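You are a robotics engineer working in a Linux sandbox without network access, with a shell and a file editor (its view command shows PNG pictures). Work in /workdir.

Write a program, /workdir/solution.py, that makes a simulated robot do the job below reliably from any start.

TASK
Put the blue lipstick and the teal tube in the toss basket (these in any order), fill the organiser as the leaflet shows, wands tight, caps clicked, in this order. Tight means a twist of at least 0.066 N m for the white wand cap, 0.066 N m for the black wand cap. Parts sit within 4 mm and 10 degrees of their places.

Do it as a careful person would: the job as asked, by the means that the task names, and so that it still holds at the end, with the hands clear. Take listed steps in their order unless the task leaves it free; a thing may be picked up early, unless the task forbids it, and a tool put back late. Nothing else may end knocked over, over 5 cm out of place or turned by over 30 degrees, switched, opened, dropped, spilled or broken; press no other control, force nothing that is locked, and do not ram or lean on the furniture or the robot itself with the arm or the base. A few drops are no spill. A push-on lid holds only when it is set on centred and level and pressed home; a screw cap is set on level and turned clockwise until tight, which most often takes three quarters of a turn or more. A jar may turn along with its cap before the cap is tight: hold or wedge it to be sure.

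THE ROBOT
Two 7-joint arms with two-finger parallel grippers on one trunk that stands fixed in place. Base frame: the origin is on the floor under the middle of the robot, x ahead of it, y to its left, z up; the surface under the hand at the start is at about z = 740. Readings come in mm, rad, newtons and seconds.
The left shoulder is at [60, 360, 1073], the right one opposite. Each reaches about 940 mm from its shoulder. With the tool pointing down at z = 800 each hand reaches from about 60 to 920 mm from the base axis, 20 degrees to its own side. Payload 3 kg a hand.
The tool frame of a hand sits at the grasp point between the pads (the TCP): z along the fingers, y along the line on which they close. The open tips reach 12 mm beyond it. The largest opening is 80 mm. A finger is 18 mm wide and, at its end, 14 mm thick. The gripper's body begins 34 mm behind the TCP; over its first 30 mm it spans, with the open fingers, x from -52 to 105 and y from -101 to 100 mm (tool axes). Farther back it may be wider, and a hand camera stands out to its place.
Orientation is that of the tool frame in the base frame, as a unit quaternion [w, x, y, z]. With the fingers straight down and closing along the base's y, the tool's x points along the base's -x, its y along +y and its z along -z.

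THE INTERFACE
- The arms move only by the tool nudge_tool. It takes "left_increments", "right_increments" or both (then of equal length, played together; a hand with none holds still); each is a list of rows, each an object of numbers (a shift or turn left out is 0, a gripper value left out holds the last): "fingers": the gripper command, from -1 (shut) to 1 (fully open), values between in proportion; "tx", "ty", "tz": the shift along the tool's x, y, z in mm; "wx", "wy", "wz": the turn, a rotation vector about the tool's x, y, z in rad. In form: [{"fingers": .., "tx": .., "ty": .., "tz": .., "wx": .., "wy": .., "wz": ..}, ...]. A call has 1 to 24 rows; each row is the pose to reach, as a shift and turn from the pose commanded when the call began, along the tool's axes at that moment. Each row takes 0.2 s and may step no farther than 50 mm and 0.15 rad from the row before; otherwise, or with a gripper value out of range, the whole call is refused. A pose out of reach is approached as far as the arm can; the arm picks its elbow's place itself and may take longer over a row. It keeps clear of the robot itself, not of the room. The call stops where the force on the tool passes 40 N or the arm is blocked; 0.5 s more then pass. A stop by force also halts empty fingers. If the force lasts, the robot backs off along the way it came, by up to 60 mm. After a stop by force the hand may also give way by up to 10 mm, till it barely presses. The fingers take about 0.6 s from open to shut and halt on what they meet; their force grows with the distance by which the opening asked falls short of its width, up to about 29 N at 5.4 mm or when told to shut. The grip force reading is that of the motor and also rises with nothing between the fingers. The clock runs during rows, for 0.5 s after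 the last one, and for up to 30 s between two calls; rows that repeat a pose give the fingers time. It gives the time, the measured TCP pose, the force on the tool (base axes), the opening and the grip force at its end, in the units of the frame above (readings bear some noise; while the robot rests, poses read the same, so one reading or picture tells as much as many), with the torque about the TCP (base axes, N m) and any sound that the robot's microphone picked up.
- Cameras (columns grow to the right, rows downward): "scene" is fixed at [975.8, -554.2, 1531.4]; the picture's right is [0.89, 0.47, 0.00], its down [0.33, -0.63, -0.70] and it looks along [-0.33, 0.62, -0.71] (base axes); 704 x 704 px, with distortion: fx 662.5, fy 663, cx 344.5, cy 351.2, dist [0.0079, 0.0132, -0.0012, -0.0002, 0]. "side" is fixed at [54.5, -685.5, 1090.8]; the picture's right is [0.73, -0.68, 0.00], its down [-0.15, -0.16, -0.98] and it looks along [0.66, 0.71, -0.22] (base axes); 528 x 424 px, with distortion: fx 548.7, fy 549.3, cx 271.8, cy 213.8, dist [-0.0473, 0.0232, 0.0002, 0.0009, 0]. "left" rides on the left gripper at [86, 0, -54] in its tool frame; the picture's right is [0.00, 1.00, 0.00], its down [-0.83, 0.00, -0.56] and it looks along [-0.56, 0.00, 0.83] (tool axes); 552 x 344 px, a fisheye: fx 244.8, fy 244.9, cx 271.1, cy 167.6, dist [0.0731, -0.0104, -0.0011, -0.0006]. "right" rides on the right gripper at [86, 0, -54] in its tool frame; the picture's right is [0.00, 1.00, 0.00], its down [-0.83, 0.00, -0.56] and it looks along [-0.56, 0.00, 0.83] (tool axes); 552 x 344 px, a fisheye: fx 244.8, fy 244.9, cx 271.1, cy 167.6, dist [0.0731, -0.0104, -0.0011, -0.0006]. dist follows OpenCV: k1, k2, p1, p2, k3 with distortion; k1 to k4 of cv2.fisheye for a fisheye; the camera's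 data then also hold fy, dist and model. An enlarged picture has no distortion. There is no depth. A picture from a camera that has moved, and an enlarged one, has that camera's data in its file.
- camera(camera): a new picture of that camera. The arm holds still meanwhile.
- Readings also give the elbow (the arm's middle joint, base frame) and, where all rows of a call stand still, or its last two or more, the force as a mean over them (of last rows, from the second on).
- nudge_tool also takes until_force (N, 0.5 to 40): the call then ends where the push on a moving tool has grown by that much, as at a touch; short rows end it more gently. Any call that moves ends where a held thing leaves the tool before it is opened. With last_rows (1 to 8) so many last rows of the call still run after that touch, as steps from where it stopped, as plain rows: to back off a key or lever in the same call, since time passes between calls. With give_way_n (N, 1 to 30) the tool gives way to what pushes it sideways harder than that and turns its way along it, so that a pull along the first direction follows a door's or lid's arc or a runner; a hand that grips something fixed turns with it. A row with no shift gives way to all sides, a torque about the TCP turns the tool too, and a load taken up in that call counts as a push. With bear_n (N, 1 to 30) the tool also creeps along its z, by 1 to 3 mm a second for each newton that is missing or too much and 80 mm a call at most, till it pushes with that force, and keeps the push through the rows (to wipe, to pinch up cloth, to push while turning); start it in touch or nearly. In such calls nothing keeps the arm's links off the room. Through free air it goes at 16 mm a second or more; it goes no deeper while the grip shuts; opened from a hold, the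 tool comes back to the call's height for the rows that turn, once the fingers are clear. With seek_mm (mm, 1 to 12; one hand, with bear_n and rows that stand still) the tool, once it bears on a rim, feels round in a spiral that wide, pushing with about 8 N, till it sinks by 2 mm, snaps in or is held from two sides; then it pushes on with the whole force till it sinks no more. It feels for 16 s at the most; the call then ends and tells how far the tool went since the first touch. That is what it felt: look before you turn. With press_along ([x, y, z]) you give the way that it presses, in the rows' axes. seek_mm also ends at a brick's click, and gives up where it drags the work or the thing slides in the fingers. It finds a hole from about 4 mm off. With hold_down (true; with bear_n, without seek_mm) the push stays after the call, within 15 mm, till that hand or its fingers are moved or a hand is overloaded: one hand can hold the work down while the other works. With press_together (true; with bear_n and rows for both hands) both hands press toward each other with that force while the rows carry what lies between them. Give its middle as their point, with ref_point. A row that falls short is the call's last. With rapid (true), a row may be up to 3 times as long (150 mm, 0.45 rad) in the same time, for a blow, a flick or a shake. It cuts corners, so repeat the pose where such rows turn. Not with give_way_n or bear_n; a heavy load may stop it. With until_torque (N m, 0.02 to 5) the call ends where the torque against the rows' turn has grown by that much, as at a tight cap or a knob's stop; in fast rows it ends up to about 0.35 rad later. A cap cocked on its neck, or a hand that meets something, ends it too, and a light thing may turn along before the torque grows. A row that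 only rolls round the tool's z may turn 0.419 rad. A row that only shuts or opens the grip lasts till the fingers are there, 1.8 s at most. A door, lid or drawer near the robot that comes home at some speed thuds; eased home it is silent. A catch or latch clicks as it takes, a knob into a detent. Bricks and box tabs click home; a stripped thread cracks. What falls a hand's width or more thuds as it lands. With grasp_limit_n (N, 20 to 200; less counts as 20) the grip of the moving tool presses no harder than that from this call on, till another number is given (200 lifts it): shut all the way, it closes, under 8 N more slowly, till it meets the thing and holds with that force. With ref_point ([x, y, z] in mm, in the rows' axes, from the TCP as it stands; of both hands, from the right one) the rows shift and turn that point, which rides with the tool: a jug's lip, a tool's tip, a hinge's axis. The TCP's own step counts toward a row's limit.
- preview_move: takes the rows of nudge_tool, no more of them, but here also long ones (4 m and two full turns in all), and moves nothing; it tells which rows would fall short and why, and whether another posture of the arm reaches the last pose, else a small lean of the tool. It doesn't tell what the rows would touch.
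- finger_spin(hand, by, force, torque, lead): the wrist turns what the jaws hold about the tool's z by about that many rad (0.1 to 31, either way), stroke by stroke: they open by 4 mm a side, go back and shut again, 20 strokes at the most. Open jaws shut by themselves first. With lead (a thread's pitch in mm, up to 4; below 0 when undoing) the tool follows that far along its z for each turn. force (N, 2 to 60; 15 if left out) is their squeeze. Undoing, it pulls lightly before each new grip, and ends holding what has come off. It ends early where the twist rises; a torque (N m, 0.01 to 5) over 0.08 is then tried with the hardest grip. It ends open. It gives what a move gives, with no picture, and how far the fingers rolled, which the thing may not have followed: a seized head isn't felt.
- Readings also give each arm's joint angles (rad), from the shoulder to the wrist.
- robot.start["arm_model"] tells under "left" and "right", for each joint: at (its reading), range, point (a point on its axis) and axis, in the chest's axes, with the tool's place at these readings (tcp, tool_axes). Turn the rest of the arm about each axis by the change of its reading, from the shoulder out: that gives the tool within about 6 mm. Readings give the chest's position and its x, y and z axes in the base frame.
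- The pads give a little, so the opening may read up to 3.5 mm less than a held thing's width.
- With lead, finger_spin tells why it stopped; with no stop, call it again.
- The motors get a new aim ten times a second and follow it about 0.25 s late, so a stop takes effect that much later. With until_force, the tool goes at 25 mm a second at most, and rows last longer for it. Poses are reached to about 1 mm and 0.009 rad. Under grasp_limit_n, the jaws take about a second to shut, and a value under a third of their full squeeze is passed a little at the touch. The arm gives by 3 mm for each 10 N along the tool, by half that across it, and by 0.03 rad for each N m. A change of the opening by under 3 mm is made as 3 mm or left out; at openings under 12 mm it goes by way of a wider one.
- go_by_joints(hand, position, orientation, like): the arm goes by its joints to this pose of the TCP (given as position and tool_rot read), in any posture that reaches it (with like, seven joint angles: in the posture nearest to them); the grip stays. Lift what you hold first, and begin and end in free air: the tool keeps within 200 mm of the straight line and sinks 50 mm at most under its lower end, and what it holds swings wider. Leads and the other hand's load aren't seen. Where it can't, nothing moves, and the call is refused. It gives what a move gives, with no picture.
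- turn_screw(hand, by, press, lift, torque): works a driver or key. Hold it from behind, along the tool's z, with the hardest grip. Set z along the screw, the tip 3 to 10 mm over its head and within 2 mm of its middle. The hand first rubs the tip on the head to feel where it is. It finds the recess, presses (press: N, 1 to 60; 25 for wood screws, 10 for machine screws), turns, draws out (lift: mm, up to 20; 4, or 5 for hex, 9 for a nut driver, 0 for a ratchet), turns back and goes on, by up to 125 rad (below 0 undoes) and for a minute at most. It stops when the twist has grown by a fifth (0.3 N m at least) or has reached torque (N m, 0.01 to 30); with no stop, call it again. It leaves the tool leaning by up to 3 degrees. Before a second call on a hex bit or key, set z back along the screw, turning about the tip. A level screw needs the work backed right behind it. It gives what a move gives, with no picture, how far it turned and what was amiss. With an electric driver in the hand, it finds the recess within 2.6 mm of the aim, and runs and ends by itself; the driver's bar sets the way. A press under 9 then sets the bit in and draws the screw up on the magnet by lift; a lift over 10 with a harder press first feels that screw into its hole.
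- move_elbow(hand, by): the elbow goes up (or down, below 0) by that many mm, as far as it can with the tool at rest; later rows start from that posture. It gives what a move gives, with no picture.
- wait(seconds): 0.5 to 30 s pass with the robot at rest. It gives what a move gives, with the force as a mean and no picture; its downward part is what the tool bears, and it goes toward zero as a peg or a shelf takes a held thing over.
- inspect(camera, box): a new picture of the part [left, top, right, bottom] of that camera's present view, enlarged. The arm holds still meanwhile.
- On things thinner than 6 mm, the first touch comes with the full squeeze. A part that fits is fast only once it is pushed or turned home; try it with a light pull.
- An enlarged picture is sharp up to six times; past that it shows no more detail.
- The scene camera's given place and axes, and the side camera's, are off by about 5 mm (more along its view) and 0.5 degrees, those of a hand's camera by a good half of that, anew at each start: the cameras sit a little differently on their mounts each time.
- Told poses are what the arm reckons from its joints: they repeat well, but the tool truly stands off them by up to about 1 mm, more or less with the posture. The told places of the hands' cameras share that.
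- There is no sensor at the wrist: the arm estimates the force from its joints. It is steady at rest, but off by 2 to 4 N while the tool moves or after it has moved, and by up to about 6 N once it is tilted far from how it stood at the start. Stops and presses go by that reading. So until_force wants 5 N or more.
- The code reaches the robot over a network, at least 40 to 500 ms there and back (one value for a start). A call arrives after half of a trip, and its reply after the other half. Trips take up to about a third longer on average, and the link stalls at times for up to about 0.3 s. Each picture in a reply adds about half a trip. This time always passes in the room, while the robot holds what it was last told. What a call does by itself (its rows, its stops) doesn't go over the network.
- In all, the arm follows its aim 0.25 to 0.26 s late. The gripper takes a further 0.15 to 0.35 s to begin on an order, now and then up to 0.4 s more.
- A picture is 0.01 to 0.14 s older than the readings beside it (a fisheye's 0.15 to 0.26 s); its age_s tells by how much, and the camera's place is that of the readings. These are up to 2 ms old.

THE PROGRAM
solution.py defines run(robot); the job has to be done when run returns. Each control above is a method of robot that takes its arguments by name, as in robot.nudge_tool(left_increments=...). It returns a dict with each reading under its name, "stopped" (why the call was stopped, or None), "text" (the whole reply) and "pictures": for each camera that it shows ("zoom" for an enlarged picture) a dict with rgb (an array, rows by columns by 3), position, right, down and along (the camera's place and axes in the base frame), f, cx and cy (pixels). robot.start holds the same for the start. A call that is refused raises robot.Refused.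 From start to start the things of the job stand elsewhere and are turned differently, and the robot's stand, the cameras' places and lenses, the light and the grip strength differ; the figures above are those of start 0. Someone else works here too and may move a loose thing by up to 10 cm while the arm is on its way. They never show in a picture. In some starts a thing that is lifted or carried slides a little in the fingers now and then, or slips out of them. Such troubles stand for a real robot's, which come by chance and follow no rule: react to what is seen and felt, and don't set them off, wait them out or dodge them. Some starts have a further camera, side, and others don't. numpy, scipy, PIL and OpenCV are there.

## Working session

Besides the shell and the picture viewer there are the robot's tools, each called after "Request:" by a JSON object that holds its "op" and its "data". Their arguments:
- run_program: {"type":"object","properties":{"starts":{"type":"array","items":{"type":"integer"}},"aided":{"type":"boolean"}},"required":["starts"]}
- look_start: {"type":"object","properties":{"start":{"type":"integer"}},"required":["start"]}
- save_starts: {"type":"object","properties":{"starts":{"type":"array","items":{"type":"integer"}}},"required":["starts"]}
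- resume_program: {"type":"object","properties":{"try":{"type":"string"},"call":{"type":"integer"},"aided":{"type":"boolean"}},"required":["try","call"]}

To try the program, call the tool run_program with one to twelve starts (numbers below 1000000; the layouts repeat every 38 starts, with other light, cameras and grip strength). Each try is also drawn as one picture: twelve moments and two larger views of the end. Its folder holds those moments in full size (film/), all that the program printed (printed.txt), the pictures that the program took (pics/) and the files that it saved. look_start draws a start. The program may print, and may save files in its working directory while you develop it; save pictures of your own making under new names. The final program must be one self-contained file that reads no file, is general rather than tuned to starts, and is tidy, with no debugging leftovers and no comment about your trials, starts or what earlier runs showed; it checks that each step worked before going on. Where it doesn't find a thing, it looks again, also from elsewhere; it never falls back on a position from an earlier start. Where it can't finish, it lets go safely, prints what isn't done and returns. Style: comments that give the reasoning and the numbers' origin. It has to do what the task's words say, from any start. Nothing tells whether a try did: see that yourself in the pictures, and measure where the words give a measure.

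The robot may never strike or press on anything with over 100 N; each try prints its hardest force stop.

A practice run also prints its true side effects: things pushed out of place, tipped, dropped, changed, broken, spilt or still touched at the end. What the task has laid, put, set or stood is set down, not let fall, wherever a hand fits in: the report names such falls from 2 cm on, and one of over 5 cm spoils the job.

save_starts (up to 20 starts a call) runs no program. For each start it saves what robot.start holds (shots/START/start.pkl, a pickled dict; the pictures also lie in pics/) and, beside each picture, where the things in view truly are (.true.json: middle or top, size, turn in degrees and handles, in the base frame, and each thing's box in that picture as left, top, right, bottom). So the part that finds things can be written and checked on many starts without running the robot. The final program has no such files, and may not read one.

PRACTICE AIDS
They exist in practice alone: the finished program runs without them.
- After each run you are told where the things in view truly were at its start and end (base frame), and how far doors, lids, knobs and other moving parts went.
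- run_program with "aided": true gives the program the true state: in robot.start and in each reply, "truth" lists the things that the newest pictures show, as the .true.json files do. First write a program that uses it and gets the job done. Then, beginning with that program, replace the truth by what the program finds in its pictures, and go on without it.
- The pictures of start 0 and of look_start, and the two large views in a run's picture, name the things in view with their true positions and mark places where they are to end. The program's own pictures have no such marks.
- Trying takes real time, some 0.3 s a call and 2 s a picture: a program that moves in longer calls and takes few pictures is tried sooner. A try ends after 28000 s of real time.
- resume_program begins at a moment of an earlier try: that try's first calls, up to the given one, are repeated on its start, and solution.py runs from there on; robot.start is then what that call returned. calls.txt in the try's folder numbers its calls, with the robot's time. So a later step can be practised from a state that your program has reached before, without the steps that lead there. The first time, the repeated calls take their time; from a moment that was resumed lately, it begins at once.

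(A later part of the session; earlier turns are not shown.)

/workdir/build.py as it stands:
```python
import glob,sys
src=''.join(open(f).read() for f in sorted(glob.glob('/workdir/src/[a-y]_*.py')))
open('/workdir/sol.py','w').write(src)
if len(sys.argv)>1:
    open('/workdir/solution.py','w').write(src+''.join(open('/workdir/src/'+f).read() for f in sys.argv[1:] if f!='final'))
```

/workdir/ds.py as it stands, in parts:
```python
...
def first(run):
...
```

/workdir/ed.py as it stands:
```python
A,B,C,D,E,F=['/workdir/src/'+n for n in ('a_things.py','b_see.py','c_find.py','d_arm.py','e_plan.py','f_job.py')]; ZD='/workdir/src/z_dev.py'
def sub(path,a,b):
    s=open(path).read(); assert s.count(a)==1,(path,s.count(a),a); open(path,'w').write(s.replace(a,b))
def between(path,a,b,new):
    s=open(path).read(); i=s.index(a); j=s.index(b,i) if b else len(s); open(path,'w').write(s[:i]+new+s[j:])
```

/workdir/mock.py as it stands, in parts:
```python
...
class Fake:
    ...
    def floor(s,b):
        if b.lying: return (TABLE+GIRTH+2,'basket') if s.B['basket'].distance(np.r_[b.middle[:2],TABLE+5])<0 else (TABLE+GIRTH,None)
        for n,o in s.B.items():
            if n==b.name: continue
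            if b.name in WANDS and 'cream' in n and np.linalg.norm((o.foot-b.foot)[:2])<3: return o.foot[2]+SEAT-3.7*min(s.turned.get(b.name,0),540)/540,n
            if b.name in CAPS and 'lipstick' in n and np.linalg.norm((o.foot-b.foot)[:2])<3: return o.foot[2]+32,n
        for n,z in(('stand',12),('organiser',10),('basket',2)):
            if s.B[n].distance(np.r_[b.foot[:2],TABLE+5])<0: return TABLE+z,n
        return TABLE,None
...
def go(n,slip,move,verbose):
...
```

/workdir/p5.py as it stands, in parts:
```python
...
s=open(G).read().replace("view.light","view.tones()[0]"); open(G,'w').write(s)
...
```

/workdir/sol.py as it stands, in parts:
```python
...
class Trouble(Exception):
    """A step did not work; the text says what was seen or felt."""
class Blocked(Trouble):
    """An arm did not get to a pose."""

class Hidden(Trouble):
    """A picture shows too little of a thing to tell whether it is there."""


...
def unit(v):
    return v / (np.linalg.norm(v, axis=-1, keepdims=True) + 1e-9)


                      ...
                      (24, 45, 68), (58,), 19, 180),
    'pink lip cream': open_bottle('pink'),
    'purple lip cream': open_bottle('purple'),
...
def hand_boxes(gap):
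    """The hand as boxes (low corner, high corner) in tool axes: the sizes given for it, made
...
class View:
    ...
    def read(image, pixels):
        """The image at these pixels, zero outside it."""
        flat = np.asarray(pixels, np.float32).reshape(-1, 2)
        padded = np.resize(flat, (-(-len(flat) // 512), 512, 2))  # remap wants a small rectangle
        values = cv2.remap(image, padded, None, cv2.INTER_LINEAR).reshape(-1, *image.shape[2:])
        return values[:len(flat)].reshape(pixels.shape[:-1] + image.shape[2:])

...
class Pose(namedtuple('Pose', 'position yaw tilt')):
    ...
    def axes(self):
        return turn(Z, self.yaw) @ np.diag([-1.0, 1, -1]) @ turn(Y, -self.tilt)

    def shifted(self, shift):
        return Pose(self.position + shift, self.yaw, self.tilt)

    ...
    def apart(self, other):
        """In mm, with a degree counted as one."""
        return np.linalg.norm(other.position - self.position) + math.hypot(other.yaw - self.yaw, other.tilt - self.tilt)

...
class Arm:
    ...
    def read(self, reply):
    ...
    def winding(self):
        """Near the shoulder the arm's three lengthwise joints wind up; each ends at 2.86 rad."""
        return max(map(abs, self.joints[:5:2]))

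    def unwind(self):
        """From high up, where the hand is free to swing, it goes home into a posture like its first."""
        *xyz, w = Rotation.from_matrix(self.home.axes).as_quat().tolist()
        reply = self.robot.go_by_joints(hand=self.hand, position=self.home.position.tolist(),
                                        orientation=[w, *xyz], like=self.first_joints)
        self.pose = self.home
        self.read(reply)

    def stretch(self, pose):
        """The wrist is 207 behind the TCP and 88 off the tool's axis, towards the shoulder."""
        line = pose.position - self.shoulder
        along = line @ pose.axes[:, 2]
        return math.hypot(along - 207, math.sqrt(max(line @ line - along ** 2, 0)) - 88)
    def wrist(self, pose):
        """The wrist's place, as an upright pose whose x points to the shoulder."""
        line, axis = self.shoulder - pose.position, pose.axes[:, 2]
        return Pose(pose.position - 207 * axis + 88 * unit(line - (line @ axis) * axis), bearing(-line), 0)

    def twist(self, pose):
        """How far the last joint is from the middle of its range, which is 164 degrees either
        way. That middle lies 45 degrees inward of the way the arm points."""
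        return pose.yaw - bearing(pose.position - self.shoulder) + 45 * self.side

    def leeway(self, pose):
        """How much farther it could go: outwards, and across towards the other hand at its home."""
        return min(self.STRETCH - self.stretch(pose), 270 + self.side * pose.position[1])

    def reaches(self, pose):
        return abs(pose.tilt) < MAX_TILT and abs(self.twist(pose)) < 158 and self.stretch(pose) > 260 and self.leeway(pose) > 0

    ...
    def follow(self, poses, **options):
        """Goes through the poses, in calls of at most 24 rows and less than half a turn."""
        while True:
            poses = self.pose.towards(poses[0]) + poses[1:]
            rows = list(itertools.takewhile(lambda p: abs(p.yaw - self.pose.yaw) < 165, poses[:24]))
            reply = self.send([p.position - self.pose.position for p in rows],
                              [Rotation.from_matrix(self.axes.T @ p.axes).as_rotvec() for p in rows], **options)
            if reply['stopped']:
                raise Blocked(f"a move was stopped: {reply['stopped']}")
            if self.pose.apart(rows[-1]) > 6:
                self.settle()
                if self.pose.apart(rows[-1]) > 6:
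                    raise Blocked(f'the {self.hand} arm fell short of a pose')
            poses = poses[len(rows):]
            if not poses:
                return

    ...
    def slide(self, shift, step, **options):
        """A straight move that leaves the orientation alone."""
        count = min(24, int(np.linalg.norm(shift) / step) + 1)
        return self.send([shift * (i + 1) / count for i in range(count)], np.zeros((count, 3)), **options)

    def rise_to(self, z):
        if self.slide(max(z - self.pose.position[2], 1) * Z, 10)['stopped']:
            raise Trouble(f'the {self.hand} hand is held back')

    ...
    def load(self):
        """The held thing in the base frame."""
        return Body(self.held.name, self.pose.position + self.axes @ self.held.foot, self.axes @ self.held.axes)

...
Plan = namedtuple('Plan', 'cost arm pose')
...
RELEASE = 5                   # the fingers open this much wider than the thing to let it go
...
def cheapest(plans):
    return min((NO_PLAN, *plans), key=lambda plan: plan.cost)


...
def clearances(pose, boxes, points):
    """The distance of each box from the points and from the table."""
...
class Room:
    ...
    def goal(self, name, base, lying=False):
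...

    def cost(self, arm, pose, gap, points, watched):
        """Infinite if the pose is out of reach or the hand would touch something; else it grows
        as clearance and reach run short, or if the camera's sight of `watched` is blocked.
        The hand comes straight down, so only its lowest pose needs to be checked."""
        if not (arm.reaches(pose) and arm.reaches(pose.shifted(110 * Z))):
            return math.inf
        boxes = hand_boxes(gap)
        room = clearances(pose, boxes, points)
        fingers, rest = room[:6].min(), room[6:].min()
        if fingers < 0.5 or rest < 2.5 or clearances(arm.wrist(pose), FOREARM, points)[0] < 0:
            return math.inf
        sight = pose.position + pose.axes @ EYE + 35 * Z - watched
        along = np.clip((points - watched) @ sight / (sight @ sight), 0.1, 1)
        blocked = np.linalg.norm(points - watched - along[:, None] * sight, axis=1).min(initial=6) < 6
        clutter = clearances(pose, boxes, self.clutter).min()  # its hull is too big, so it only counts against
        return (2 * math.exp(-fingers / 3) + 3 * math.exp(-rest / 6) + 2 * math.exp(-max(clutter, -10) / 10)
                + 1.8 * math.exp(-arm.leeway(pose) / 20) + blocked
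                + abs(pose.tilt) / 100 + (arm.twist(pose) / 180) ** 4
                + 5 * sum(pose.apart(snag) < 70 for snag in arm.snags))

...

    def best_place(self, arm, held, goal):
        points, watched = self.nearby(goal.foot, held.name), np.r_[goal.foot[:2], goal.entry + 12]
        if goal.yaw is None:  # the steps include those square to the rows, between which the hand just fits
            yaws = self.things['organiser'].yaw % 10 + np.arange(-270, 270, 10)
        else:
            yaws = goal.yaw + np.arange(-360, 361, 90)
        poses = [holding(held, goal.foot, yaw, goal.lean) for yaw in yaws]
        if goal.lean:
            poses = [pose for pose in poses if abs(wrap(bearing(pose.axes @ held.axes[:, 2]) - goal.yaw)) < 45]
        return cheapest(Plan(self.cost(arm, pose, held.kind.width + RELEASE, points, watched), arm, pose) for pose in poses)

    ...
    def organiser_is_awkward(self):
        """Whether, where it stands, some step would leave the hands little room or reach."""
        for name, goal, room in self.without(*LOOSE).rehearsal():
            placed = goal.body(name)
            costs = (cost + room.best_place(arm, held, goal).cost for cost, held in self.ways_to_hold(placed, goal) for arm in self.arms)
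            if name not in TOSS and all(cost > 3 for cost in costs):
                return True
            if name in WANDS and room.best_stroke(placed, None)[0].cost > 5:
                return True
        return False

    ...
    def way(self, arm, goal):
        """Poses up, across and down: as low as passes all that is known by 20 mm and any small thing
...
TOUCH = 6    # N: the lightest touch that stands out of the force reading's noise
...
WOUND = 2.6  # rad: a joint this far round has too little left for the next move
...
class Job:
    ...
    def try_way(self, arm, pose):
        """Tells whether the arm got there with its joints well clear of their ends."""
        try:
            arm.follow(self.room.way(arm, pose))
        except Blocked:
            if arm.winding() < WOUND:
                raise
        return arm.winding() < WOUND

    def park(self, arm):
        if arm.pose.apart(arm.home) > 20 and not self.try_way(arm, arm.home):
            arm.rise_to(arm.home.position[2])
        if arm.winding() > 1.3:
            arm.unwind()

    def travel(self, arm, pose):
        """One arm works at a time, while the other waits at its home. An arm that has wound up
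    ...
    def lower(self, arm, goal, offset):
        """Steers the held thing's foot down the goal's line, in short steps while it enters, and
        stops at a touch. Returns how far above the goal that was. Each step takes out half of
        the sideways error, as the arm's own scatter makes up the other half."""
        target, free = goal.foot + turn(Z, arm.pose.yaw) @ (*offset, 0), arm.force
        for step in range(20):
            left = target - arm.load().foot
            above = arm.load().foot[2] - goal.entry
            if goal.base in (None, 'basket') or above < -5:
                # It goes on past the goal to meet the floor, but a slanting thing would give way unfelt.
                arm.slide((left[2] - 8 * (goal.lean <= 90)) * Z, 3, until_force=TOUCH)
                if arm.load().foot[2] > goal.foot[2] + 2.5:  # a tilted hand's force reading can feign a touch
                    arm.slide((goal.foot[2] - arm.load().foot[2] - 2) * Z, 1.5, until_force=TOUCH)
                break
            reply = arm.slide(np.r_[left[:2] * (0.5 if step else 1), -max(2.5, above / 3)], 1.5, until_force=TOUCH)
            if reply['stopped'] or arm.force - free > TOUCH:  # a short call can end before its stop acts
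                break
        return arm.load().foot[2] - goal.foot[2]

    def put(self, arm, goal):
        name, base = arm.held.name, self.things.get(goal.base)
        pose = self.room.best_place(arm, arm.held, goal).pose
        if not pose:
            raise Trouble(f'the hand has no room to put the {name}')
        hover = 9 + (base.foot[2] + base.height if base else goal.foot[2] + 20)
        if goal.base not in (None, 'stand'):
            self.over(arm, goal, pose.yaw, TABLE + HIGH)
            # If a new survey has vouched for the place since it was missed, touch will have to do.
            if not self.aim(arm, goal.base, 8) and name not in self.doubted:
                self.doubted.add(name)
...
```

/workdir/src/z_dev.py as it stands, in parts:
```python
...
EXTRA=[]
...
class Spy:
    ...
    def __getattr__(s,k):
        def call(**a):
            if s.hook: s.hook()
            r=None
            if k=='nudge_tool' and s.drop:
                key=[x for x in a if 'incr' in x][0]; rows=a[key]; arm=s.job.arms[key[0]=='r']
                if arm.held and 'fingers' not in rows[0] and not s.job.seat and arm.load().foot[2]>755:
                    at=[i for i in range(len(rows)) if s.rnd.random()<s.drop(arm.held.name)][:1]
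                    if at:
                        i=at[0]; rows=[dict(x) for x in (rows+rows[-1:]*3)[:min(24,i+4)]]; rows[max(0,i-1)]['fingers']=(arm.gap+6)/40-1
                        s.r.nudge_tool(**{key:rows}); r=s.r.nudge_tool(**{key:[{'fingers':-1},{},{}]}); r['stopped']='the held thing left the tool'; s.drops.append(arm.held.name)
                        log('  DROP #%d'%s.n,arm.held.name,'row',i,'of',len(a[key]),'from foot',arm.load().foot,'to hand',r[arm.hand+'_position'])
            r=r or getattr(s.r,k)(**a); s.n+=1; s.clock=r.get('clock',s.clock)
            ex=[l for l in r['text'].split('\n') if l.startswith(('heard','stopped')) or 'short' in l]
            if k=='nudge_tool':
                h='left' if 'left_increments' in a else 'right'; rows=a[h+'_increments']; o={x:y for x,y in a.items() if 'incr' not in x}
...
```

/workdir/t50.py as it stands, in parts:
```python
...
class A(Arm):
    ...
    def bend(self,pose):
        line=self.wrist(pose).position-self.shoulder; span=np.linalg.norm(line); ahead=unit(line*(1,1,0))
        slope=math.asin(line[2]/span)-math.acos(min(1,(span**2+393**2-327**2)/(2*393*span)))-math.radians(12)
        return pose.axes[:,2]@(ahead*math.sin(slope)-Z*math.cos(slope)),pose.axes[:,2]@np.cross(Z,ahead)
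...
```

```bash
cd /workdir; cat > p10.py <<'EOF'
from ed import *
sub(A,'''class Hidden(Trouble):''','''class Short(Blocked):
    """It was the arm's own joints that kept it from the pose."""


class Hidden(Trouble):''')
sub(D,'''    def twist(self, pose):''','''    def bend(self, pose):
        """The sine of how far the hand is bent down from the forearm, with the elbow up; half of a
        bend to the side counts too. Below 0 the wrist tends to wind up, and at -0.45 it is at its end.
        The links are 327 and 393 long, and the forearm's axis points 12 degrees below its link."""
        line = self.wrist(pose).position - self.shoulder
        span, ahead = np.linalg.norm(line), unit(line * (1, 1, 0))
        at_wrist = math.acos(min(1, (span ** 2 + 393 ** 2 - 327 ** 2) / (2 * 393 * span)))
        slope = math.asin(line[2] / span) - at_wrist - math.radians(12)
        x, y, z = pose.axes[:, 2]
        return (x * ahead[0] + y * ahead[1]) * math.sin(slope) - z * math.cos(slope) + abs(x * ahead[1] - y * ahead[0]) / 2

    def twist(self, pose):''')
sub(D,"raise Blocked(f'the {self.hand} arm fell short of a pose')","raise Short(f'the {self.hand} arm fell short of a pose')")
sub(D,'''        """From high up, where the hand is free to swing, it goes home into a posture like its first."""
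        *xyz, w = Rotation.from_matrix(self.home.axes).as_quat().tolist()
        reply = self.robot.go_by_joints(hand=self.hand, position=self.home.position.tolist(),
                                        orientation=[w, *xyz], like=self.first_joints)
        self.pose = self.home
        self.read(reply)
''','''        """From high up, where the hand is free to swing, it goes home into a posture like its first.
        The robot may find no way there, so a place farther from the shoulder is tried as well."""
        *xyz, w = Rotation.from_matrix(self.home.axes).as_quat().tolist()
        for pose in (self.home, self.home.shifted((170, -100 * self.side, 70))):
            with contextlib.suppress(self.robot.Refused):
                reply = self.robot.go_by_joints(hand=self.hand, position=pose.position.tolist(),
                                                orientation=[w, *xyz], like=self.first_joints)
                self.pose = pose
                self.read(reply)
                return self.go(self.home)
''')
sub(E,'''    def cost(self, arm, pose, gap, points, watched):''','''    def cost(self, arm, pose, gap, points, watched, slack=0):''')
sub(E,'''        The hand comes straight down, so only its lowest pose needs to be checked."""
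        if not (arm.reaches(pose) and arm.reaches(pose.shifted(110 * Z))):
            return math.inf
        boxes = hand_boxes(gap)
        room = clearances(pose, boxes, points)
''','''        The hand comes straight down, so only its lowest pose needs to be checked."""
        if not (arm.reaches(pose) and arm.reaches(pose.shifted(110 * Z))) or (bend := arm.bend(pose)) < -0.36:
            return math.inf
        boxes = hand_boxes(gap)
        room = clearances(pose, boxes, points) + slack
''')
sub(E,"+ 1.8 * math.exp(-arm.leeway(pose) / 20) + blocked","+ 1.8 * math.exp(-arm.leeway(pose) / 20) + 0.5 * math.exp(-bend / 0.17) + blocked")
sub(E,'''    def best_place(self, arm, held, goal):
        points,''','''    def best_place(self, arm, held, goal, slack=0):
        """A thing never sits in the hand quite as planned, so the final choice gets some `slack`."""
        points,''')
sub(E,"        return cheapest(Plan(self.cost(arm, pose, held.kind.width + RELEASE, points, watched), arm, pose) for pose in poses)",
"        gap = held.kind.width + RELEASE\n        return cheapest(Plan(self.cost(arm, pose, gap, points, watched, slack), arm, pose) for pose in poses)")
sub(E,'''        """Whether, where it stands, some step would leave the hands little room or reach."""
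''','''        """Whether it stands far off, so that some step would leave the hands little room or reach."""
        if self.things['organiser'].foot[0] < 620:
            return False
''')
sub(F,"pose = self.room.best_place(arm, arm.held, goal).pose","pose = self.room.best_place(arm, arm.held, goal, slack=1.5).pose")
sub(F,'''        try:
            arm.follow(self.room.way(arm, pose))
        except Blocked:
            if arm.winding() < WOUND:
                raise
        return arm.winding() < WOUND

    def park(self, arm):
        if arm.pose.apart(arm.home) > 20 and not self.try_way(arm, arm.home):
            arm.rise_to(arm.home.position[2])
        if arm.winding() > 1.3:
            arm.unwind()
''','''        with contextlib.suppress(Short):
            arm.follow(self.room.way(arm, pose))
            return arm.winding() < WOUND
        return False

    def park(self, arm):
        stuck = arm.pose.apart(arm.home) > 20 and not self.try_way(arm, arm.home)
        if stuck:
            arm.rise_to(arm.home.position[2])
        if stuck or arm.winding() > 1.3:
            arm.unwind()
        if arm.pose.apart(arm.home) > 20:
            raise Trouble(f'the {arm.hand} arm does not get out of the way')
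''')
sub(F,'''                if arm.load().foot[2] > goal.foot[2] + 2.5:  # a tilted hand's force reading can feign a touch
                    arm.slide((goal.foot[2] - arm.load().foot[2] - 2) * Z, 1.5, until_force=TOUCH)
                break
''','''                if (left := arm.load().foot[2] - goal.foot[2]) > 2.5:  # a tilted hand's force can feign a touch
                    reply = arm.slide(-(left + 2) * Z, 1.5, until_force=TOUCH)
                    if not reply['stopped'] and arm.load().foot[2] > goal.foot[2] + 5 and arm.force - free < TOUCH:
                        raise Short(f'the {arm.hand} arm does not get down to the place')
                break
''')
EOF
python p10.py; python build.py; export OMP_NUM_THREADS=1;  (timeout 570 python mock.py -v 22 26 30 31 32 > o1.txt 2>&1 &) ; timeout 560 python mock.py -v 33 35 37 20 23 > o2.txt 2>&1; sleep 30; cat o1.txt o2.txt | sed 's/ lip cream//g; s/ lipstick/L/g; s/organiser /o /g'
```

```text
22 15/15 795 calls 168s  [] extra ['orange', 'brown', 'gold cap', 'teal tube', 'blueL'] ['teal tube>None l0:1.9', 'teal tube>basket r0:0.3', 'blueL>None l0:1.9', 'blueL>basket r0:0.5', 'pink>o r0:0.3', 'orange>o l0:0.3', 'purple>o r35:2.6', 'brown>o r0:0.3', 'white wand cap>pink r0:0.8', 'black wand cap>purple r5:0.5', 'goldL>o l-20:0.7', 'blackL>o l-20:1.9', 'redL>o l30:2.9', 'greenL>o l-20:1.1', 'gold cap>goldL l0:0.8', 'black cap>blackL l0:1.5', 'red cap>redL l0:1.3'] []
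26 15/15 706 calls 59s  [] extra [] ['teal tube>basket l0:0.6', 'blueL>basket l0:0.9', 'pink>o l5:0.8', 'orange>o r0:0.3', 'purple>o l20:1.8', 'brown>o r0:0.3', 'white wand cap>pink r0:0.3', 'black wand cap>purple r0:0.3', 'goldL>o l30:1.4', 'blackL>o l15:2.4', 'redL>o r35:2.0', 'greenL>o l5:0.8', 'gold cap>goldL r0:0.8', 'black cap>blackL r0:1.3', 'red cap>redL l0:1.3'] []
30 15/15 723 calls 71s  [] extra ['blueL'] ['teal tube>basket l-10:2.2', 'blueL>None l0:2.1', 'blueL>basket r0:0.7', 'pink>o l0:0.3', 'orange>o l0:0.3', 'purple>o r35:2.7', 'brown>o r0:0.3', 'white wand cap>pink l0:0.3', 'black wand cap>purple r0:0.3', 'goldL>o l-20:1.0', 'blackL>o l20:2.1', 'redL>o l30:1.6', 'greenL>o l5:0.8', 'gold cap>goldL l5:0.8', 'black cap>blackL l0:1.3', 'red cap>redL l0:1.3'] []
31 15/15 783 calls 55s  [] extra [] ['teal tube>basket l0:0.4', 'blueL>basket l0:0.5', 'pink>o l0:0.6', 'orange>o l0:0.3', 'purple>o l-10:1.7', 'brown>o l0:0.3', 'white wand cap>pink l15:0.8', 'black wand cap>purple r0:0.4', 'goldL>o l-10:1.4', 'blackL>o l-20:2.2', 'redL>o l35:1.5', 'greenL>o l-10:0.9', 'gold cap>goldL l10:1.4', 'black cap>blackL l0:1.3', 'red cap>redL l0:1.3'] []
33 15/15 725 calls 87s  [] extra ['purple'] ['teal tube>basket l15:0.9', 'blueL>basket r0:0.7', 'pink>o l0:0.3', 'orange>o r10:0.7', 'purple>None r15:6.8', 'purple>o l-10:2.1', 'brown>o r20:1.1', 'white wand cap>pink r20:2.7', 'black wand cap>purple r-20:1.8', 'goldL>o l-20:0.8', 'blackL>o l-20:1.8', 'redL>o r35:1.4', 'greenL>o l-20:1.6', 'gold cap>goldL r15:1.2', 'black cap>blackL l0:1.3', 'red cap>redL l0:1.3'] []
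35 15/15 777 calls 87s  [] extra [] ['teal tube>basket l5:0.9', 'blueL>basket l0:0.5', 'pink>o r-20:3.5', 'orange>o r0:0.3', 'purple>o l30:1.1', 'brown>o r0:0.4', 'white wand cap>pink r0:0.3', 'black wand cap>purple r0:0.3', 'goldL>o l-10:1.0', 'blackL>o l-20:1.9', 'redL>o l35:1.5', 'greenL>o l5:0.8', 'gold cap>goldL l-10:0.8', 'black cap>blackL r20:2.5', 'red cap>redL l0:1.3'] []
37 15/15 782 calls 68s  [] extra [] ['teal tube>basket r-25:1.4', 'blueL>basket r-20:1.3', 'pink>o l0:0.3', 'orange>o r0:0.3', 'purple>o r20:1.7', 'brown>o r0:0.3', 'white wand cap>pink r0:0.3', 'black wand cap>purple r0:0.3', 'goldL>o l-20:1.1', 'blackL>o r-20:2.0', 'redL>o l35:1.7', 'greenL>o l10:0.9', 'gold cap>goldL l10:1.5', 'black cap>blackL l0:1.3', 'red cap>redL l0:1.3'] []
20 15/15 738 calls 48s  [] extra [] ['teal tube>basket l0:0.4', 'blueL>basket r0:0.6', 'pink>o r5:2.9', 'orange>o l0:0.4', 'purple>o l25:1.4', 'brown>o l5:0.5', 'white wand cap>pink r5:1.7', 'black wand cap>purple r25:3.5', 'goldL>o l0:2.2', 'blackL>o l0:2.8', 'redL>o l0:2.7', 'greenL>o l0:1.3', 'gold cap>goldL l0:1.4', 'black cap>blackL l5:2.3', 'red cap>redL l0:1.5'] []
23 15/15 718 calls 53s  [] extra ['blueL'] ['teal tube>basket l15:1.2', 'blueL>None l0:1.9', 'blueL>basket r0:0.7', 'pink>o l0:0.3', 'orange>o l0:0.3', 'purple>o r25:1.6', 'brown>o r15:0.9', 'white wand cap>pink r0:0.8', 'black wand cap>purple r0:0.4', 'goldL>o l30:1.0', 'blackL>o l20:2.1', 'redL>o l20:2.0', 'greenL>o l5:0.8', 'gold cap>goldL l5:0.9', 'black cap>blackL l20:2.1', 'red cap>redL l0:1.3'] []
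```

```bash
cd /workdir; python - <<'EOF'
from ed import *
sub(ZD,"at=[i for i in range(len(rows)) if s.rnd.random()<s.drop(arm.held.name)][:1]","at=[i for i in range(5,len(rows)-5) if not a.get('until_force') and s.rnd.random()<s.drop(arm.held.name)][:1]")
EOF
cat > src/z_drop3.txt <<'EOF'
EXTRA.append(lambda spy,keep:setattr(spy,'drop',lambda n:0 if n in spy.drops else 0.06 if 'tube' in n else 0.04 if 'wand' in n else 0.006))
EOF
python build.py z_dev.py z_drop3.txt; python -c "import ast;ast.parse(open('solution.py').read())"
```

```text
(no output)
```

Request:
{"op": "run_program", "data": {"starts": [136,124,106,107,108,109,111,113], "aided": true}}

```text
start 136: the program ran to its end; ended at 2128 s after 1104 calls; force stops 0; side effects: none; picture: runs/030_start136/film.png
truly, at the start (base frame, mm): blue lipstick middle [729.0, 337.0, 770.0], turned 125.0 degrees; toss basket top [694.0, -283.0, 742.0], turned 26.0 degrees; teal tube middle [675.0, 251.0, 781.0], turned -101.0 degrees; marble organiser middle [622.0, 5.0, 755.0], turned -40.0 degrees; gold satin lipstick middle [726.0, 173.0, 774.0], turned 122.0 degrees; black satin lipstick middle [554.0, 161.0, 774.0], turned -87.0 degrees; red satin lipstick middle [874.0, 116.0, 774.0], turned 58.0 degrees; green satin lipstick middle [832.0, 172.0, 778.0], turned -88.0 degrees; pink lip cream middle [658.0, -177.0, 773.0], turned 32.0 degrees; orange lip cream middle [694.0, -133.0, 789.0], turned -83.0 degrees; purple lip cream middle [837.0, 49.0, 773.0], turned 98.0 degrees; brown lip cream middle [766.0, -109.0, 789.0], turned -114.0 degrees; gold lipstick cap middle [886.0, -15.0, 762.0], turned 164.0 degrees; black lipstick cap middle [764.0, 84.0, 762.0], turned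 160.0 degrees; red lipstick cap middle [547.0, 215.0, 762.0], turned 25.0 degrees; white wand cap middle [812.0, -164.0, 795.0], turned -90.0 degrees
truly, at the end (base frame, mm): blue lipstick middle [716.0, -273.0, 772.0], turned -53.0 degrees; toss basket top [694.0, -283.0, 742.0], turned 26.0 degrees; teal tube middle [673.0, -293.0, 783.0], turned -110.0 degrees; marble organiser middle [622.0, 5.0, 755.0], turned -40.0 degrees; gold satin lipstick middle [562.0, 29.0, 784.0], turned 103.0 degrees; black satin lipstick middle [594.0, 4.0, 784.0], turned -118.0 degrees; red satin lipstick middle [625.0, -22.0, 784.0], turned 135.0 degrees; green satin lipstick middle [656.0, -49.0, 788.0], turned -55.0 degrees; pink lip cream middle [593.0, 63.0, 783.0], turned -42.0 degrees; orange lip cream middle [624.0, 37.0, 799.0], turned 51.0 degrees; purple lip cream middle [654.0, 12.0, 783.0], turned 139.0 degrees; brown lip cream middle [684.0, -13.0, 799.0], turned -41.0 degrees; gold lipstick cap middle [562.0, 29.0, 804.0], turned 66.0 degrees; black lipstick cap middle [594.0, 4.0, 804.0], turned 162.0 degrees; red lipstick cap middle [625.0, -22.0, 804.0], turned -2.0 degrees; white wand cap middle [593.0, 63.0, 805.0], turned -42.0 degrees
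Looking again: the teal tube slipped out of the fingers.
Looking again: the white wand cap slipped out of the fingers.
All is in its place.
done 15/15 calls 1102 real 2527 cpu 336

start 124: the program ran to its end; ended at 1241 s after 736 calls; force stops 0; side effects: none; picture: runs/030_start124/film.png
truly, at the start (base frame, mm): blue lipstick middle [729.0, 288.0, 770.0], turned -57.0 degrees; toss basket top [788.0, -182.0, 742.0], turned 168.0 degrees; teal tube middle [825.0, 337.0, 781.0], turned -37.0 degrees; marble organiser middle [600.0, 122.0, 755.0], turned 171.0 degrees; gold satin lipstick middle [452.0, 245.0, 774.0], turned 81.0 degrees; black satin lipstick middle [801.0, 173.0, 774.0], turned 54.0 degrees; red satin lipstick middle [823.0, 224.0, 774.0], turned -144.0 degrees; green satin lipstick middle [769.0, 468.0, 778.0], turned -179.0 degrees; pink lip cream middle [520.0, -109.0, 773.0], turned 147.0 degrees; orange lip cream middle [600.0, 29.0, 789.0], turned -66.0 degrees; purple lip cream middle [844.0, 172.0, 773.0], turned 88.0 degrees; brown lip cream middle [588.0, -23.0, 789.0], turned -81.0 degrees; gold lipstick cap middle [619.0, 283.0, 762.0], turned -105.0 degrees; black lipstick cap middle [746.0, 170.0, 762.0], turned -176.0 degrees; red lipstick cap middle [503.0, 315.0, 762.0], turned 19.0 degrees; white wand cap middle [754.0, -35.0, 795.0], turned -104.0 degrees
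truly, at the end (base frame, mm): blue lipstick middle [764.0, -177.0, 772.0], turned -27.0 degrees; toss basket top [788.0, -182.0, 742.0], turned 168.0 degrees; teal tube middle [811.0, -188.0, 783.0], turned 171.0 degrees; marble organiser middle [600.0, 122.0, 755.0], turned 171.0 degrees; gold satin lipstick middle [452.0, 245.0, 774.0], turned 81.0 degrees; black satin lipstick middle [801.0, 173.0, 774.0], turned 54.0 degrees; red satin lipstick middle [823.0, 224.0, 774.0], turned -144.0 degrees; green satin lipstick middle [769.0, 468.0, 778.0], turned -179.0 degrees; pink lip cream middle [750.0, -34.0, 831.0], turned 77.0 degrees; orange lip cream middle [616.0, 93.0, 799.0], turned -99.0 degrees; purple lip cream middle [576.0, 101.0, 783.0], turned 81.0 degrees; brown lip cream middle [538.0, 106.0, 799.0], turned -9.0 degrees; gold lipstick cap middle [619.0, 283.0, 762.0], turned -105.0 degrees; black lipstick cap middle [746.0, 170.0, 762.0], turned -176.0 degrees; red lipstick cap middle [503.0, 315.0, 762.0], turned 19.0 degrees; white wand cap middle [750.0, -34.0, 856.0], turned -104.0 degrees
Looking again: the white wand cap slipped out of the fingers.
Looking again: the white wand cap meets nothing at its place.
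Looking again: the white wand cap stays 53 mm above its place.
Looking again: the white wand cap stays 54 mm above its place.
Looking again: the white wand cap stays 54 mm above its place.
Looking again: the white wand cap stays 54 mm above its place.
Looking again: the white wand cap stays 54 mm above its place.
Not done: white wand cap, black wand cap, gold lipstick, black lipstick, red lipstick, green lipstick, gold cap, black cap, red cap.
done 6/15 calls 735 real 1442 cpu 146

start 106: the program ran to its end; ended at 1486 s after 752 calls; force stops 0; side effects: none; picture: runs/030_start106/film.png
truly, at the start (base frame, mm): blue lipstick middle [602.0, 356.0, 770.0], turned 138.0 degrees; toss basket top [697.0, -172.0, 742.0], turned -4.0 degrees; teal tube middle [758.0, 434.0, 781.0], turned -81.0 degrees; marble organiser middle [625.0, 119.0, 755.0], turned -179.0 degrees; gold satin lipstick middle [551.0, 10.0, 774.0], turned -93.0 degrees; black satin lipstick middle [764.0, -5.0, 774.0], turned 18.0 degrees; red satin lipstick middle [647.0, 366.0, 774.0], turned 130.0 degrees; green satin lipstick middle [478.0, 166.0, 778.0], turned 51.0 degrees; pink lip cream middle [444.0, -61.0, 773.0], turned -174.0 degrees; orange lip cream middle [583.0, -51.0, 789.0], turned -83.0 degrees; purple lip cream middle [627.0, 16.0, 773.0], turned 86.0 degrees; brown lip cream middle [633.0, -99.0, 789.0], turned -91.0 degrees; gold lipstick cap middle [686.0, 221.0, 762.0], turned -46.0 degrees; black lipstick cap middle [606.0, 480.0, 762.0], turned 53.0 degrees; red lipstick cap middle [736.0, 253.0, 762.0], turned -123.0 degrees; white wand cap middle [691.0, -14.0, 795.0], turned -72.0 degrees
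truly, at the end (base frame, mm): blue lipstick middle [721.0, -174.0, 772.0], turned -70.0 degrees; toss basket top [697.0, -172.0, 742.0], turned -4.0 degrees; teal tube middle [672.0, -170.0, 783.0], turned 130.0 degrees; marble organiser middle [625.0, 119.0, 755.0], turned -179.0 degrees; gold satin lipstick middle [685.0, 138.0, 784.0], turned 111.0 degrees; black satin lipstick middle [644.0, 140.0, 784.0], turned -55.0 degrees; red satin lipstick middle [606.0, 138.0, 784.0], turned 159.0 degrees; green satin lipstick middle [565.0, 139.0, 788.0], turned 61.0 degrees; pink lip cream middle [686.0, 93.0, 783.0], turned 179.0 degrees; orange lip cream middle [647.0, 92.0, 799.0], turned -89.0 degrees; purple lip cream middle [606.0, 93.0, 783.0], turned 90.0 degrees; brown lip cream middle [566.0, 92.0, 799.0], turned -89.0 degrees; gold lipstick cap middle [685.0, 138.0, 804.0], turned -37.0 degrees; black lipstick cap middle [644.0, 140.0, 804.0], turned 85.0 degrees; red lipstick cap middle [606.0, 138.0, 804.0], turned 97.0 degrees; white wand cap middle [686.0, 93.0, 805.0], turned 179.0 degrees
All is in its place.
done 15/15 calls 752 real 1699 cpu 124

start 107: the program ran to its end; ended at 1368 s after 632 calls; force stops 0; side effects: none; picture: runs/030_start107/film.png
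truly, at the start (base frame, mm): blue lipstick middle [760.0, 415.0, 770.0], turned 127.0 degrees; toss basket top [507.0, -142.0, 742.0], turned -149.0 degrees; teal tube middle [684.0, 331.0, 781.0], turned -55.0 degrees; marble organiser middle [549.0, 190.0, 755.0], turned -72.0 degrees; gold satin lipstick middle [573.0, 348.0, 774.0], turned -99.0 degrees; black satin lipstick middle [465.0, 400.0, 774.0], turned 45.0 degrees; red satin lipstick middle [702.0, 1.0, 774.0], turned -40.0 degrees; green satin lipstick middle [668.0, 151.0, 778.0], turned -30.0 degrees; pink lip cream middle [751.0, 49.0, 773.0], turned 58.0 degrees; orange lip cream middle [512.0, 42.0, 789.0], turned -54.0 degrees; purple lip cream middle [503.0, -41.0, 773.0], turned 14.0 degrees; brown lip cream middle [656.0, 6.0, 789.0], turned -87.0 degrees; gold lipstick cap middle [770.0, 157.0, 762.0], turned -131.0 degrees; black lipstick cap middle [770.0, 204.0, 762.0], turned 164.0 degrees; red lipstick cap middle [677.0, 286.0, 762.0], turned -14.0 degrees; white wand cap middle [713.0, -82.0, 795.0], turned -84.0 degrees
truly, at the end (base frame, mm): blue lipstick middle [528.0, -129.0, 772.0], turned 161.0 degrees; toss basket top [507.0, -142.0, 742.0], turned -149.0 degrees; teal tube middle [487.0, -154.0, 783.0], turned -102.0 degrees; marble organiser middle [549.0, 190.0, 755.0], turned -72.0 degrees; gold satin lipstick middle [573.0, 348.0, 774.0], turned -99.0 degrees; black satin lipstick middle [465.0, 400.0, 774.0], turned 45.0 degrees; red satin lipstick middle [702.0, 1.0, 774.0], turned -40.0 degrees; green satin lipstick middle [668.0, 151.0, 778.0], turned -30.0 degrees; pink lip cream middle [555.0, 254.0, 783.0], turned 18.0 degrees; orange lip cream middle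 [567.0, 216.0, 799.0], turned -73.0 degrees; purple lip cream middle [579.0, 180.0, 783.0], turned -72.0 degrees; brown lip cream middle [592.0, 141.0, 799.0], turned -72.0 degrees; gold lipstick cap middle [770.0, 157.0, 762.0], turned -131.0 degrees; black lipstick cap middle [786.0, 202.0, 750.0], turned 88.0 degrees; red lipstick cap middle [677.0, 286.0, 762.0], turned -14.0 degrees; white wand cap middle [750.0, 195.0, 783.0], turned 104.0 degrees
Looking again: the white wand cap slipped out of the fingers.
Looking again: no hand can get at the white wand cap.
Looking again: no hand can get at the white wand cap.
Looking again: no hand can get at the white wand cap.
Looking again: no hand can get at the white wand cap.
Not done: white wand cap, black wand cap, gold lipstick, black lipstick, red lipstick, green lipstick, gold cap, black cap, red cap.
done 6/15 calls 631 real 1457 cpu 283

start 108: the program ran to its end; ended at 1644 s after 831 calls; force stops 0; side effects: none; picture: runs/030_start108/film.png
truly, at the start (base frame, mm): blue lipstick middle [557.0, 306.0, 770.0], turned 73.0 degrees; toss basket top [658.0, -265.0, 742.0], turned -90.0 degrees; teal tube middle [732.0, 336.0, 781.0], turned -68.0 degrees; marble organiser middle [765.0, 100.0, 755.0], turned 66.0 degrees; gold satin lipstick middle [567.0, 143.0, 774.0], turned -35.0 degrees; black satin lipstick middle [687.0, 272.0, 774.0], turned -42.0 degrees; red satin lipstick middle [472.0, 2.0, 774.0], turned 27.0 degrees; green satin lipstick middle [684.0, 353.0, 778.0], turned 23.0 degrees; pink lip cream middle [757.0, -157.0, 773.0], turned -34.0 degrees; orange lip cream middle [624.0, -48.0, 789.0], turned -108.0 degrees; purple lip cream middle [568.0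, 50.0, 773.0], turned 4.0 degrees; brown lip cream middle [632.0, -130.0, 789.0], turned -120.0 degrees; gold lipstick cap middle [855.0, 430.0, 762.0], turned -106.0 degrees; black lipstick cap middle [504.0, 103.0, 762.0], turned 73.0 degrees; red lipstick cap middle [648.0, 88.0, 762.0], turned 171.0 degrees; white wand cap middle [751.0, -57.0, 795.0], turned -78.0 degrees
truly, at the end (base frame, mm): blue lipstick middle [658.0, -242.0, 772.0], turned 137.0 degrees; toss basket top [658.0, -265.0, 742.0], turned -90.0 degrees; teal tube middle [659.0, -289.0, 783.0], turned -134.0 degrees; marble organiser middle [765.0, 100.0, 755.0], turned 66.0 degrees; gold satin lipstick middle [759.0, 37.0, 784.0], turned 13.0 degrees; black satin lipstick middle [775.0, 74.0, 784.0], turned -11.0 degrees; red satin lipstick middle [791.0, 111.0, 784.0], turned 94.0 degrees; green satin lipstick middle [807.0, 146.0, 788.0], turned 75.0 degrees; pink lip cream middle [717.0, 55.0, 783.0], turned -24.0 degrees; orange lip cream middle [734.0, 92.0, 799.0], turned -113.0 degrees; purple lip cream middle [749.0, 129.0, 783.0], turned 65.0 degrees; brown lip cream middle [765.0, 165.0, 799.0], turned -113.0 degrees; gold lipstick cap middle [759.0, 37.0, 804.0], turned -149.0 degrees; black lipstick cap middle [775.0, 74.0, 804.0], turned 81.0 degrees; red lipstick cap middle [791.0, 111.0, 804.0], turned 134.0 degrees; white wand cap middle [717.0, 55.0, 805.0], turned 65.0 degrees
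Looking again: the brown lip cream slipped out of the fingers.
All is in its place.
done 15/15 calls 831 real 1874 cpu 134

start 109: the program ran to its end; ended at 1600 s after 841 calls; force stops 0; side effects: none; picture: runs/030_start109/film.png
truly, at the start (base frame, mm): blue lipstick middle [500.0, 222.0, 770.0], turned -10.0 degrees; toss basket top [621.0, -239.0, 742.0], turned -54.0 degrees; teal tube middle [738.0, 195.0, 781.0], turned -78.0 degrees; marble organiser middle [709.0, 64.0, 755.0], turned -34.0 degrees; gold satin lipstick middle [676.0, 210.0, 774.0], turned 11.0 degrees; black satin lipstick middle [759.0, 327.0, 774.0], turned -11.0 degrees; red satin lipstick middle [628.0, -59.0, 774.0], turned 62.0 degrees; green satin lipstick middle [854.0, 170.0, 778.0], turned -101.0 degrees; pink lip cream middle [623.0, -117.0, 773.0], turned -37.0 degrees; orange lip cream middle [735.0, -78.0, 789.0], turned -128.0 degrees; purple lip cream middle [875.0, -262.0, 773.0], turned 120.0 degrees; brown lip cream middle [787.0, -214.0, 789.0], turned -83.0 degrees; gold lipstick cap middle [801.0, -93.0, 762.0], turned 68.0 degrees; black lipstick cap middle [756.0, 270.0, 762.0], turned 45.0 degrees; red lipstick cap middle [518.0, 122.0, 762.0], turned -16.0 degrees; white wand cap middle [848.0, -150.0, 795.0], turned -85.0 degrees
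truly, at the end (base frame, mm): blue lipstick middle [607.0, -219.0, 772.0], turned 6.0 degrees; toss basket top [621.0, -239.0, 742.0], turned -55.0 degrees; teal tube middle [634.0, -258.0, 783.0], turned 155.0 degrees; marble organiser middle [709.0, 64.0, 755.0], turned -34.0 degrees; gold satin lipstick middle [647.0, 81.0, 784.0], turned -149.0 degrees; black satin lipstick middle [680.0, 58.0, 784.0], turned -36.0 degrees; red satin lipstick middle [713.0, 37.0, 784.0], turned 21.0 degrees; green satin lipstick middle [748.0, 14.0, 788.0], turned -54.0 degrees; pink lip cream middle [674.0, 119.0, 783.0], turned 55.0 degrees; orange lip cream middle [707.0, 98.0, 799.0], turned -124.0 degrees; purple lip cream middle [740.0, 75.0, 783.0], turned -125.0 degrees; brown lip cream middle [772.0, 52.0, 799.0], turned -34.0 degrees; gold lipstick cap middle [647.0, 81.0, 804.0], turned 132.0 degrees; black lipstick cap middle [680.0, 58.0, 804.0], turned -25.0 degrees; red lipstick cap middle [713.0, 37.0, 804.0], turned -68.0 degrees; white wand cap middle [674.0, 119.0, 805.0], turned 56.0 degrees
Looking again: the teal tube slipped out of the fingers.
All is in its place.
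done 15/15 calls 840 real 1885 cpu 176

start 111: the program ran to its end; ended at 460 s after 187 calls; force stops 0; side effects: none; picture: runs/030_start111/film.png
truly, at the start (base frame, mm): blue lipstick middle [569.0, 245.0, 770.0], turned 164.0 degrees; toss basket top [560.0, -147.0, 742.0], turned -115.0 degrees; teal tube middle [841.0, 278.0, 781.0], turned -75.0 degrees; marble organiser middle [625.0, 59.0, 755.0], turned 96.0 degrees; gold satin lipstick middle [800.0, 214.0, 774.0], turned 82.0 degrees; black satin lipstick middle [482.0, 37.0, 774.0], turned 64.0 degrees; red satin lipstick middle [787.0, 108.0, 774.0], turned -127.0 degrees; green satin lipstick middle [708.0, 262.0, 778.0], turned -111.0 degrees; pink lip cream middle [841.0, -130.0, 773.0], turned 79.0 degrees; orange lip cream middle [672.0, -95.0, 789.0], turned -87.0 degrees; purple lip cream middle [512.0, 143.0, 773.0], turned 32.0 degrees; brown lip cream middle [742.0, -33.0, 789.0], turned -115.0 degrees; gold lipstick cap middle [684.0, 406.0, 762.0], turned -73.0 degrees; black lipstick cap middle [815.0, -3.0, 762.0], turned 35.0 degrees; red lipstick cap middle [518.0, 290.0, 762.0], turned 44.0 degrees; white wand cap middle [755.0, -100.0, 795.0], turned -78.0 degrees
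truly, at the end (base frame, mm): blue lipstick middle [569.0, 245.0, 770.0], turned 164.0 degrees; toss basket top [566.0, -136.0, 742.0], turned -119.0 degrees; teal tube middle [560.0, -138.0, 749.0], turned 160.0 degrees; marble organiser middle [625.0, 59.0, 755.0], turned 96.0 degrees; gold satin lipstick middle [800.0, 214.0, 774.0], turned 82.0 degrees; black satin lipstick middle [482.0, 37.0, 774.0], turned 64.0 degrees; red satin lipstick middle [787.0, 108.0, 774.0], turned -127.0 degrees; green satin lipstick middle [708.0, 262.0, 778.0], turned -111.0 degrees; pink lip cream middle [841.0, -130.0, 773.0], turned 79.0 degrees; orange lip cream middle [672.0, -95.0, 789.0], turned -87.0 degrees; purple lip cream middle [512.0, 143.0, 773.0], turned 32.0 degrees; brown lip cream middle [742.0, -33.0, 789.0], turned -115.0 degrees; gold lipstick cap middle [684.0, 406.0, 762.0], turned -73.0 degrees; black lipstick cap middle [815.0, -3.0, 762.0], turned 35.0 degrees; red lipstick cap middle [518.0, 290.0, 762.0], turned 44.0 degrees; white wand cap middle [755.0, -100.0, 795.0], turned -78.0 degrees
Looking again: the teal tube slipped out of the fingers.
Looking again: the basket is not seen where it was.
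Looking again: the hand has no room to put the teal tube.
Looking again: the hand has no room to put the teal tube.
Looking again: the hand has no room to put the teal tube.
Looking again: the hand has no room to put the teal tube.
Not done: teal tube, blue lipstick, pink lip cream, orange lip cream, purple lip cream, brown lip cream, white wand cap, black wand cap, gold lipstick, black lipstick, red lipstick, green lipstick, gold cap, black cap, red cap.
done 0/15 calls 186 real 513 cpu 90

start 113: the program ran to its end; ended at 1774 s after 1048 calls; force stops 0; side effects: none; picture: runs/030_start113/film.png
truly, at the start (base frame, mm): blue lipstick middle [725.0, 87.0, 770.0], turned 2.0 degrees; toss basket top [567.0, -281.0, 742.0], turned 173.0 degrees; teal tube middle [665.0, 191.0, 781.0], turned -99.0 degrees; marble organiser middle [595.0, 57.0, 755.0], turned -90.0 degrees; gold satin lipstick middle [655.0, 359.0, 774.0], turned 72.0 degrees; black satin lipstick middle [481.0, 58.0, 774.0], turned -155.0 degrees; red satin lipstick middle [477.0, 134.0, 774.0], turned 95.0 degrees; green satin lipstick middle [758.0, 24.0, 778.0], turned 82.0 degrees; pink lip cream middle [490.0, -117.0, 773.0], turned -66.0 degrees; orange lip cream middle [605.0, -134.0, 789.0], turned -67.0 degrees; purple lip cream middle [434.0, 108.0, 773.0], turned 125.0 degrees; brown lip cream middle [662.0, -116.0, 789.0], turned -92.0 degrees; gold lipstick cap middle [687.0, 42.0, 762.0], turned 164.0 degrees; black lipstick cap middle [700.0, 360.0, 762.0], turned -51.0 degrees; red lipstick cap middle [694.0, 303.0, 762.0], turned 125.0 degrees; white wand cap middle [714.0, -55.0, 795.0], turned -77.0 degrees
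truly, at the end (base frame, mm): blue lipstick middle [543.0, -276.0, 772.0], turned -39.0 degrees; toss basket top [567.0, -281.0, 742.0], turned 173.0 degrees; teal tube middle [591.0, -282.0, 783.0], turned -50.0 degrees; marble organiser middle [595.0, 57.0, 755.0], turned -90.0 degrees; gold satin lipstick middle [574.0, 117.0, 784.0], turned -77.0 degrees; black satin lipstick middle [575.0, 76.0, 784.0], turned 32.0 degrees; red satin lipstick middle [575.0, 37.0, 784.0], turned -155.0 degrees; green satin lipstick middle [576.0, -3.0, 788.0], turned 127.0 degrees; pink lip cream middle [621.0, 117.0, 783.0], turned -90.0 degrees; orange lip cream middle [622.0, 76.0, 799.0], turned 1.0 degrees; purple lip cream middle [622.0, 37.0, 783.0], turned 180.0 degrees; brown lip cream middle [622.0, -4.0, 799.0], turned 1.0 degrees; gold lipstick cap middle [574.0, 117.0, 804.0], turned -34.0 degrees; black lipstick cap middle [575.0, 76.0, 804.0], turned 38.0 degrees; red lipstick cap middle [575.0, 37.0, 804.0], turned 129.0 degrees; white wand cap middle [621.0, 117.0, 805.0], turned 91.0 degrees
Looking again: the black lipstick slipped out of the fingers.
Looking again: the black lipstick slipped out of the fingers.
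All is in its place.
done 15/15 calls 1047 real 2142 cpu 198
```

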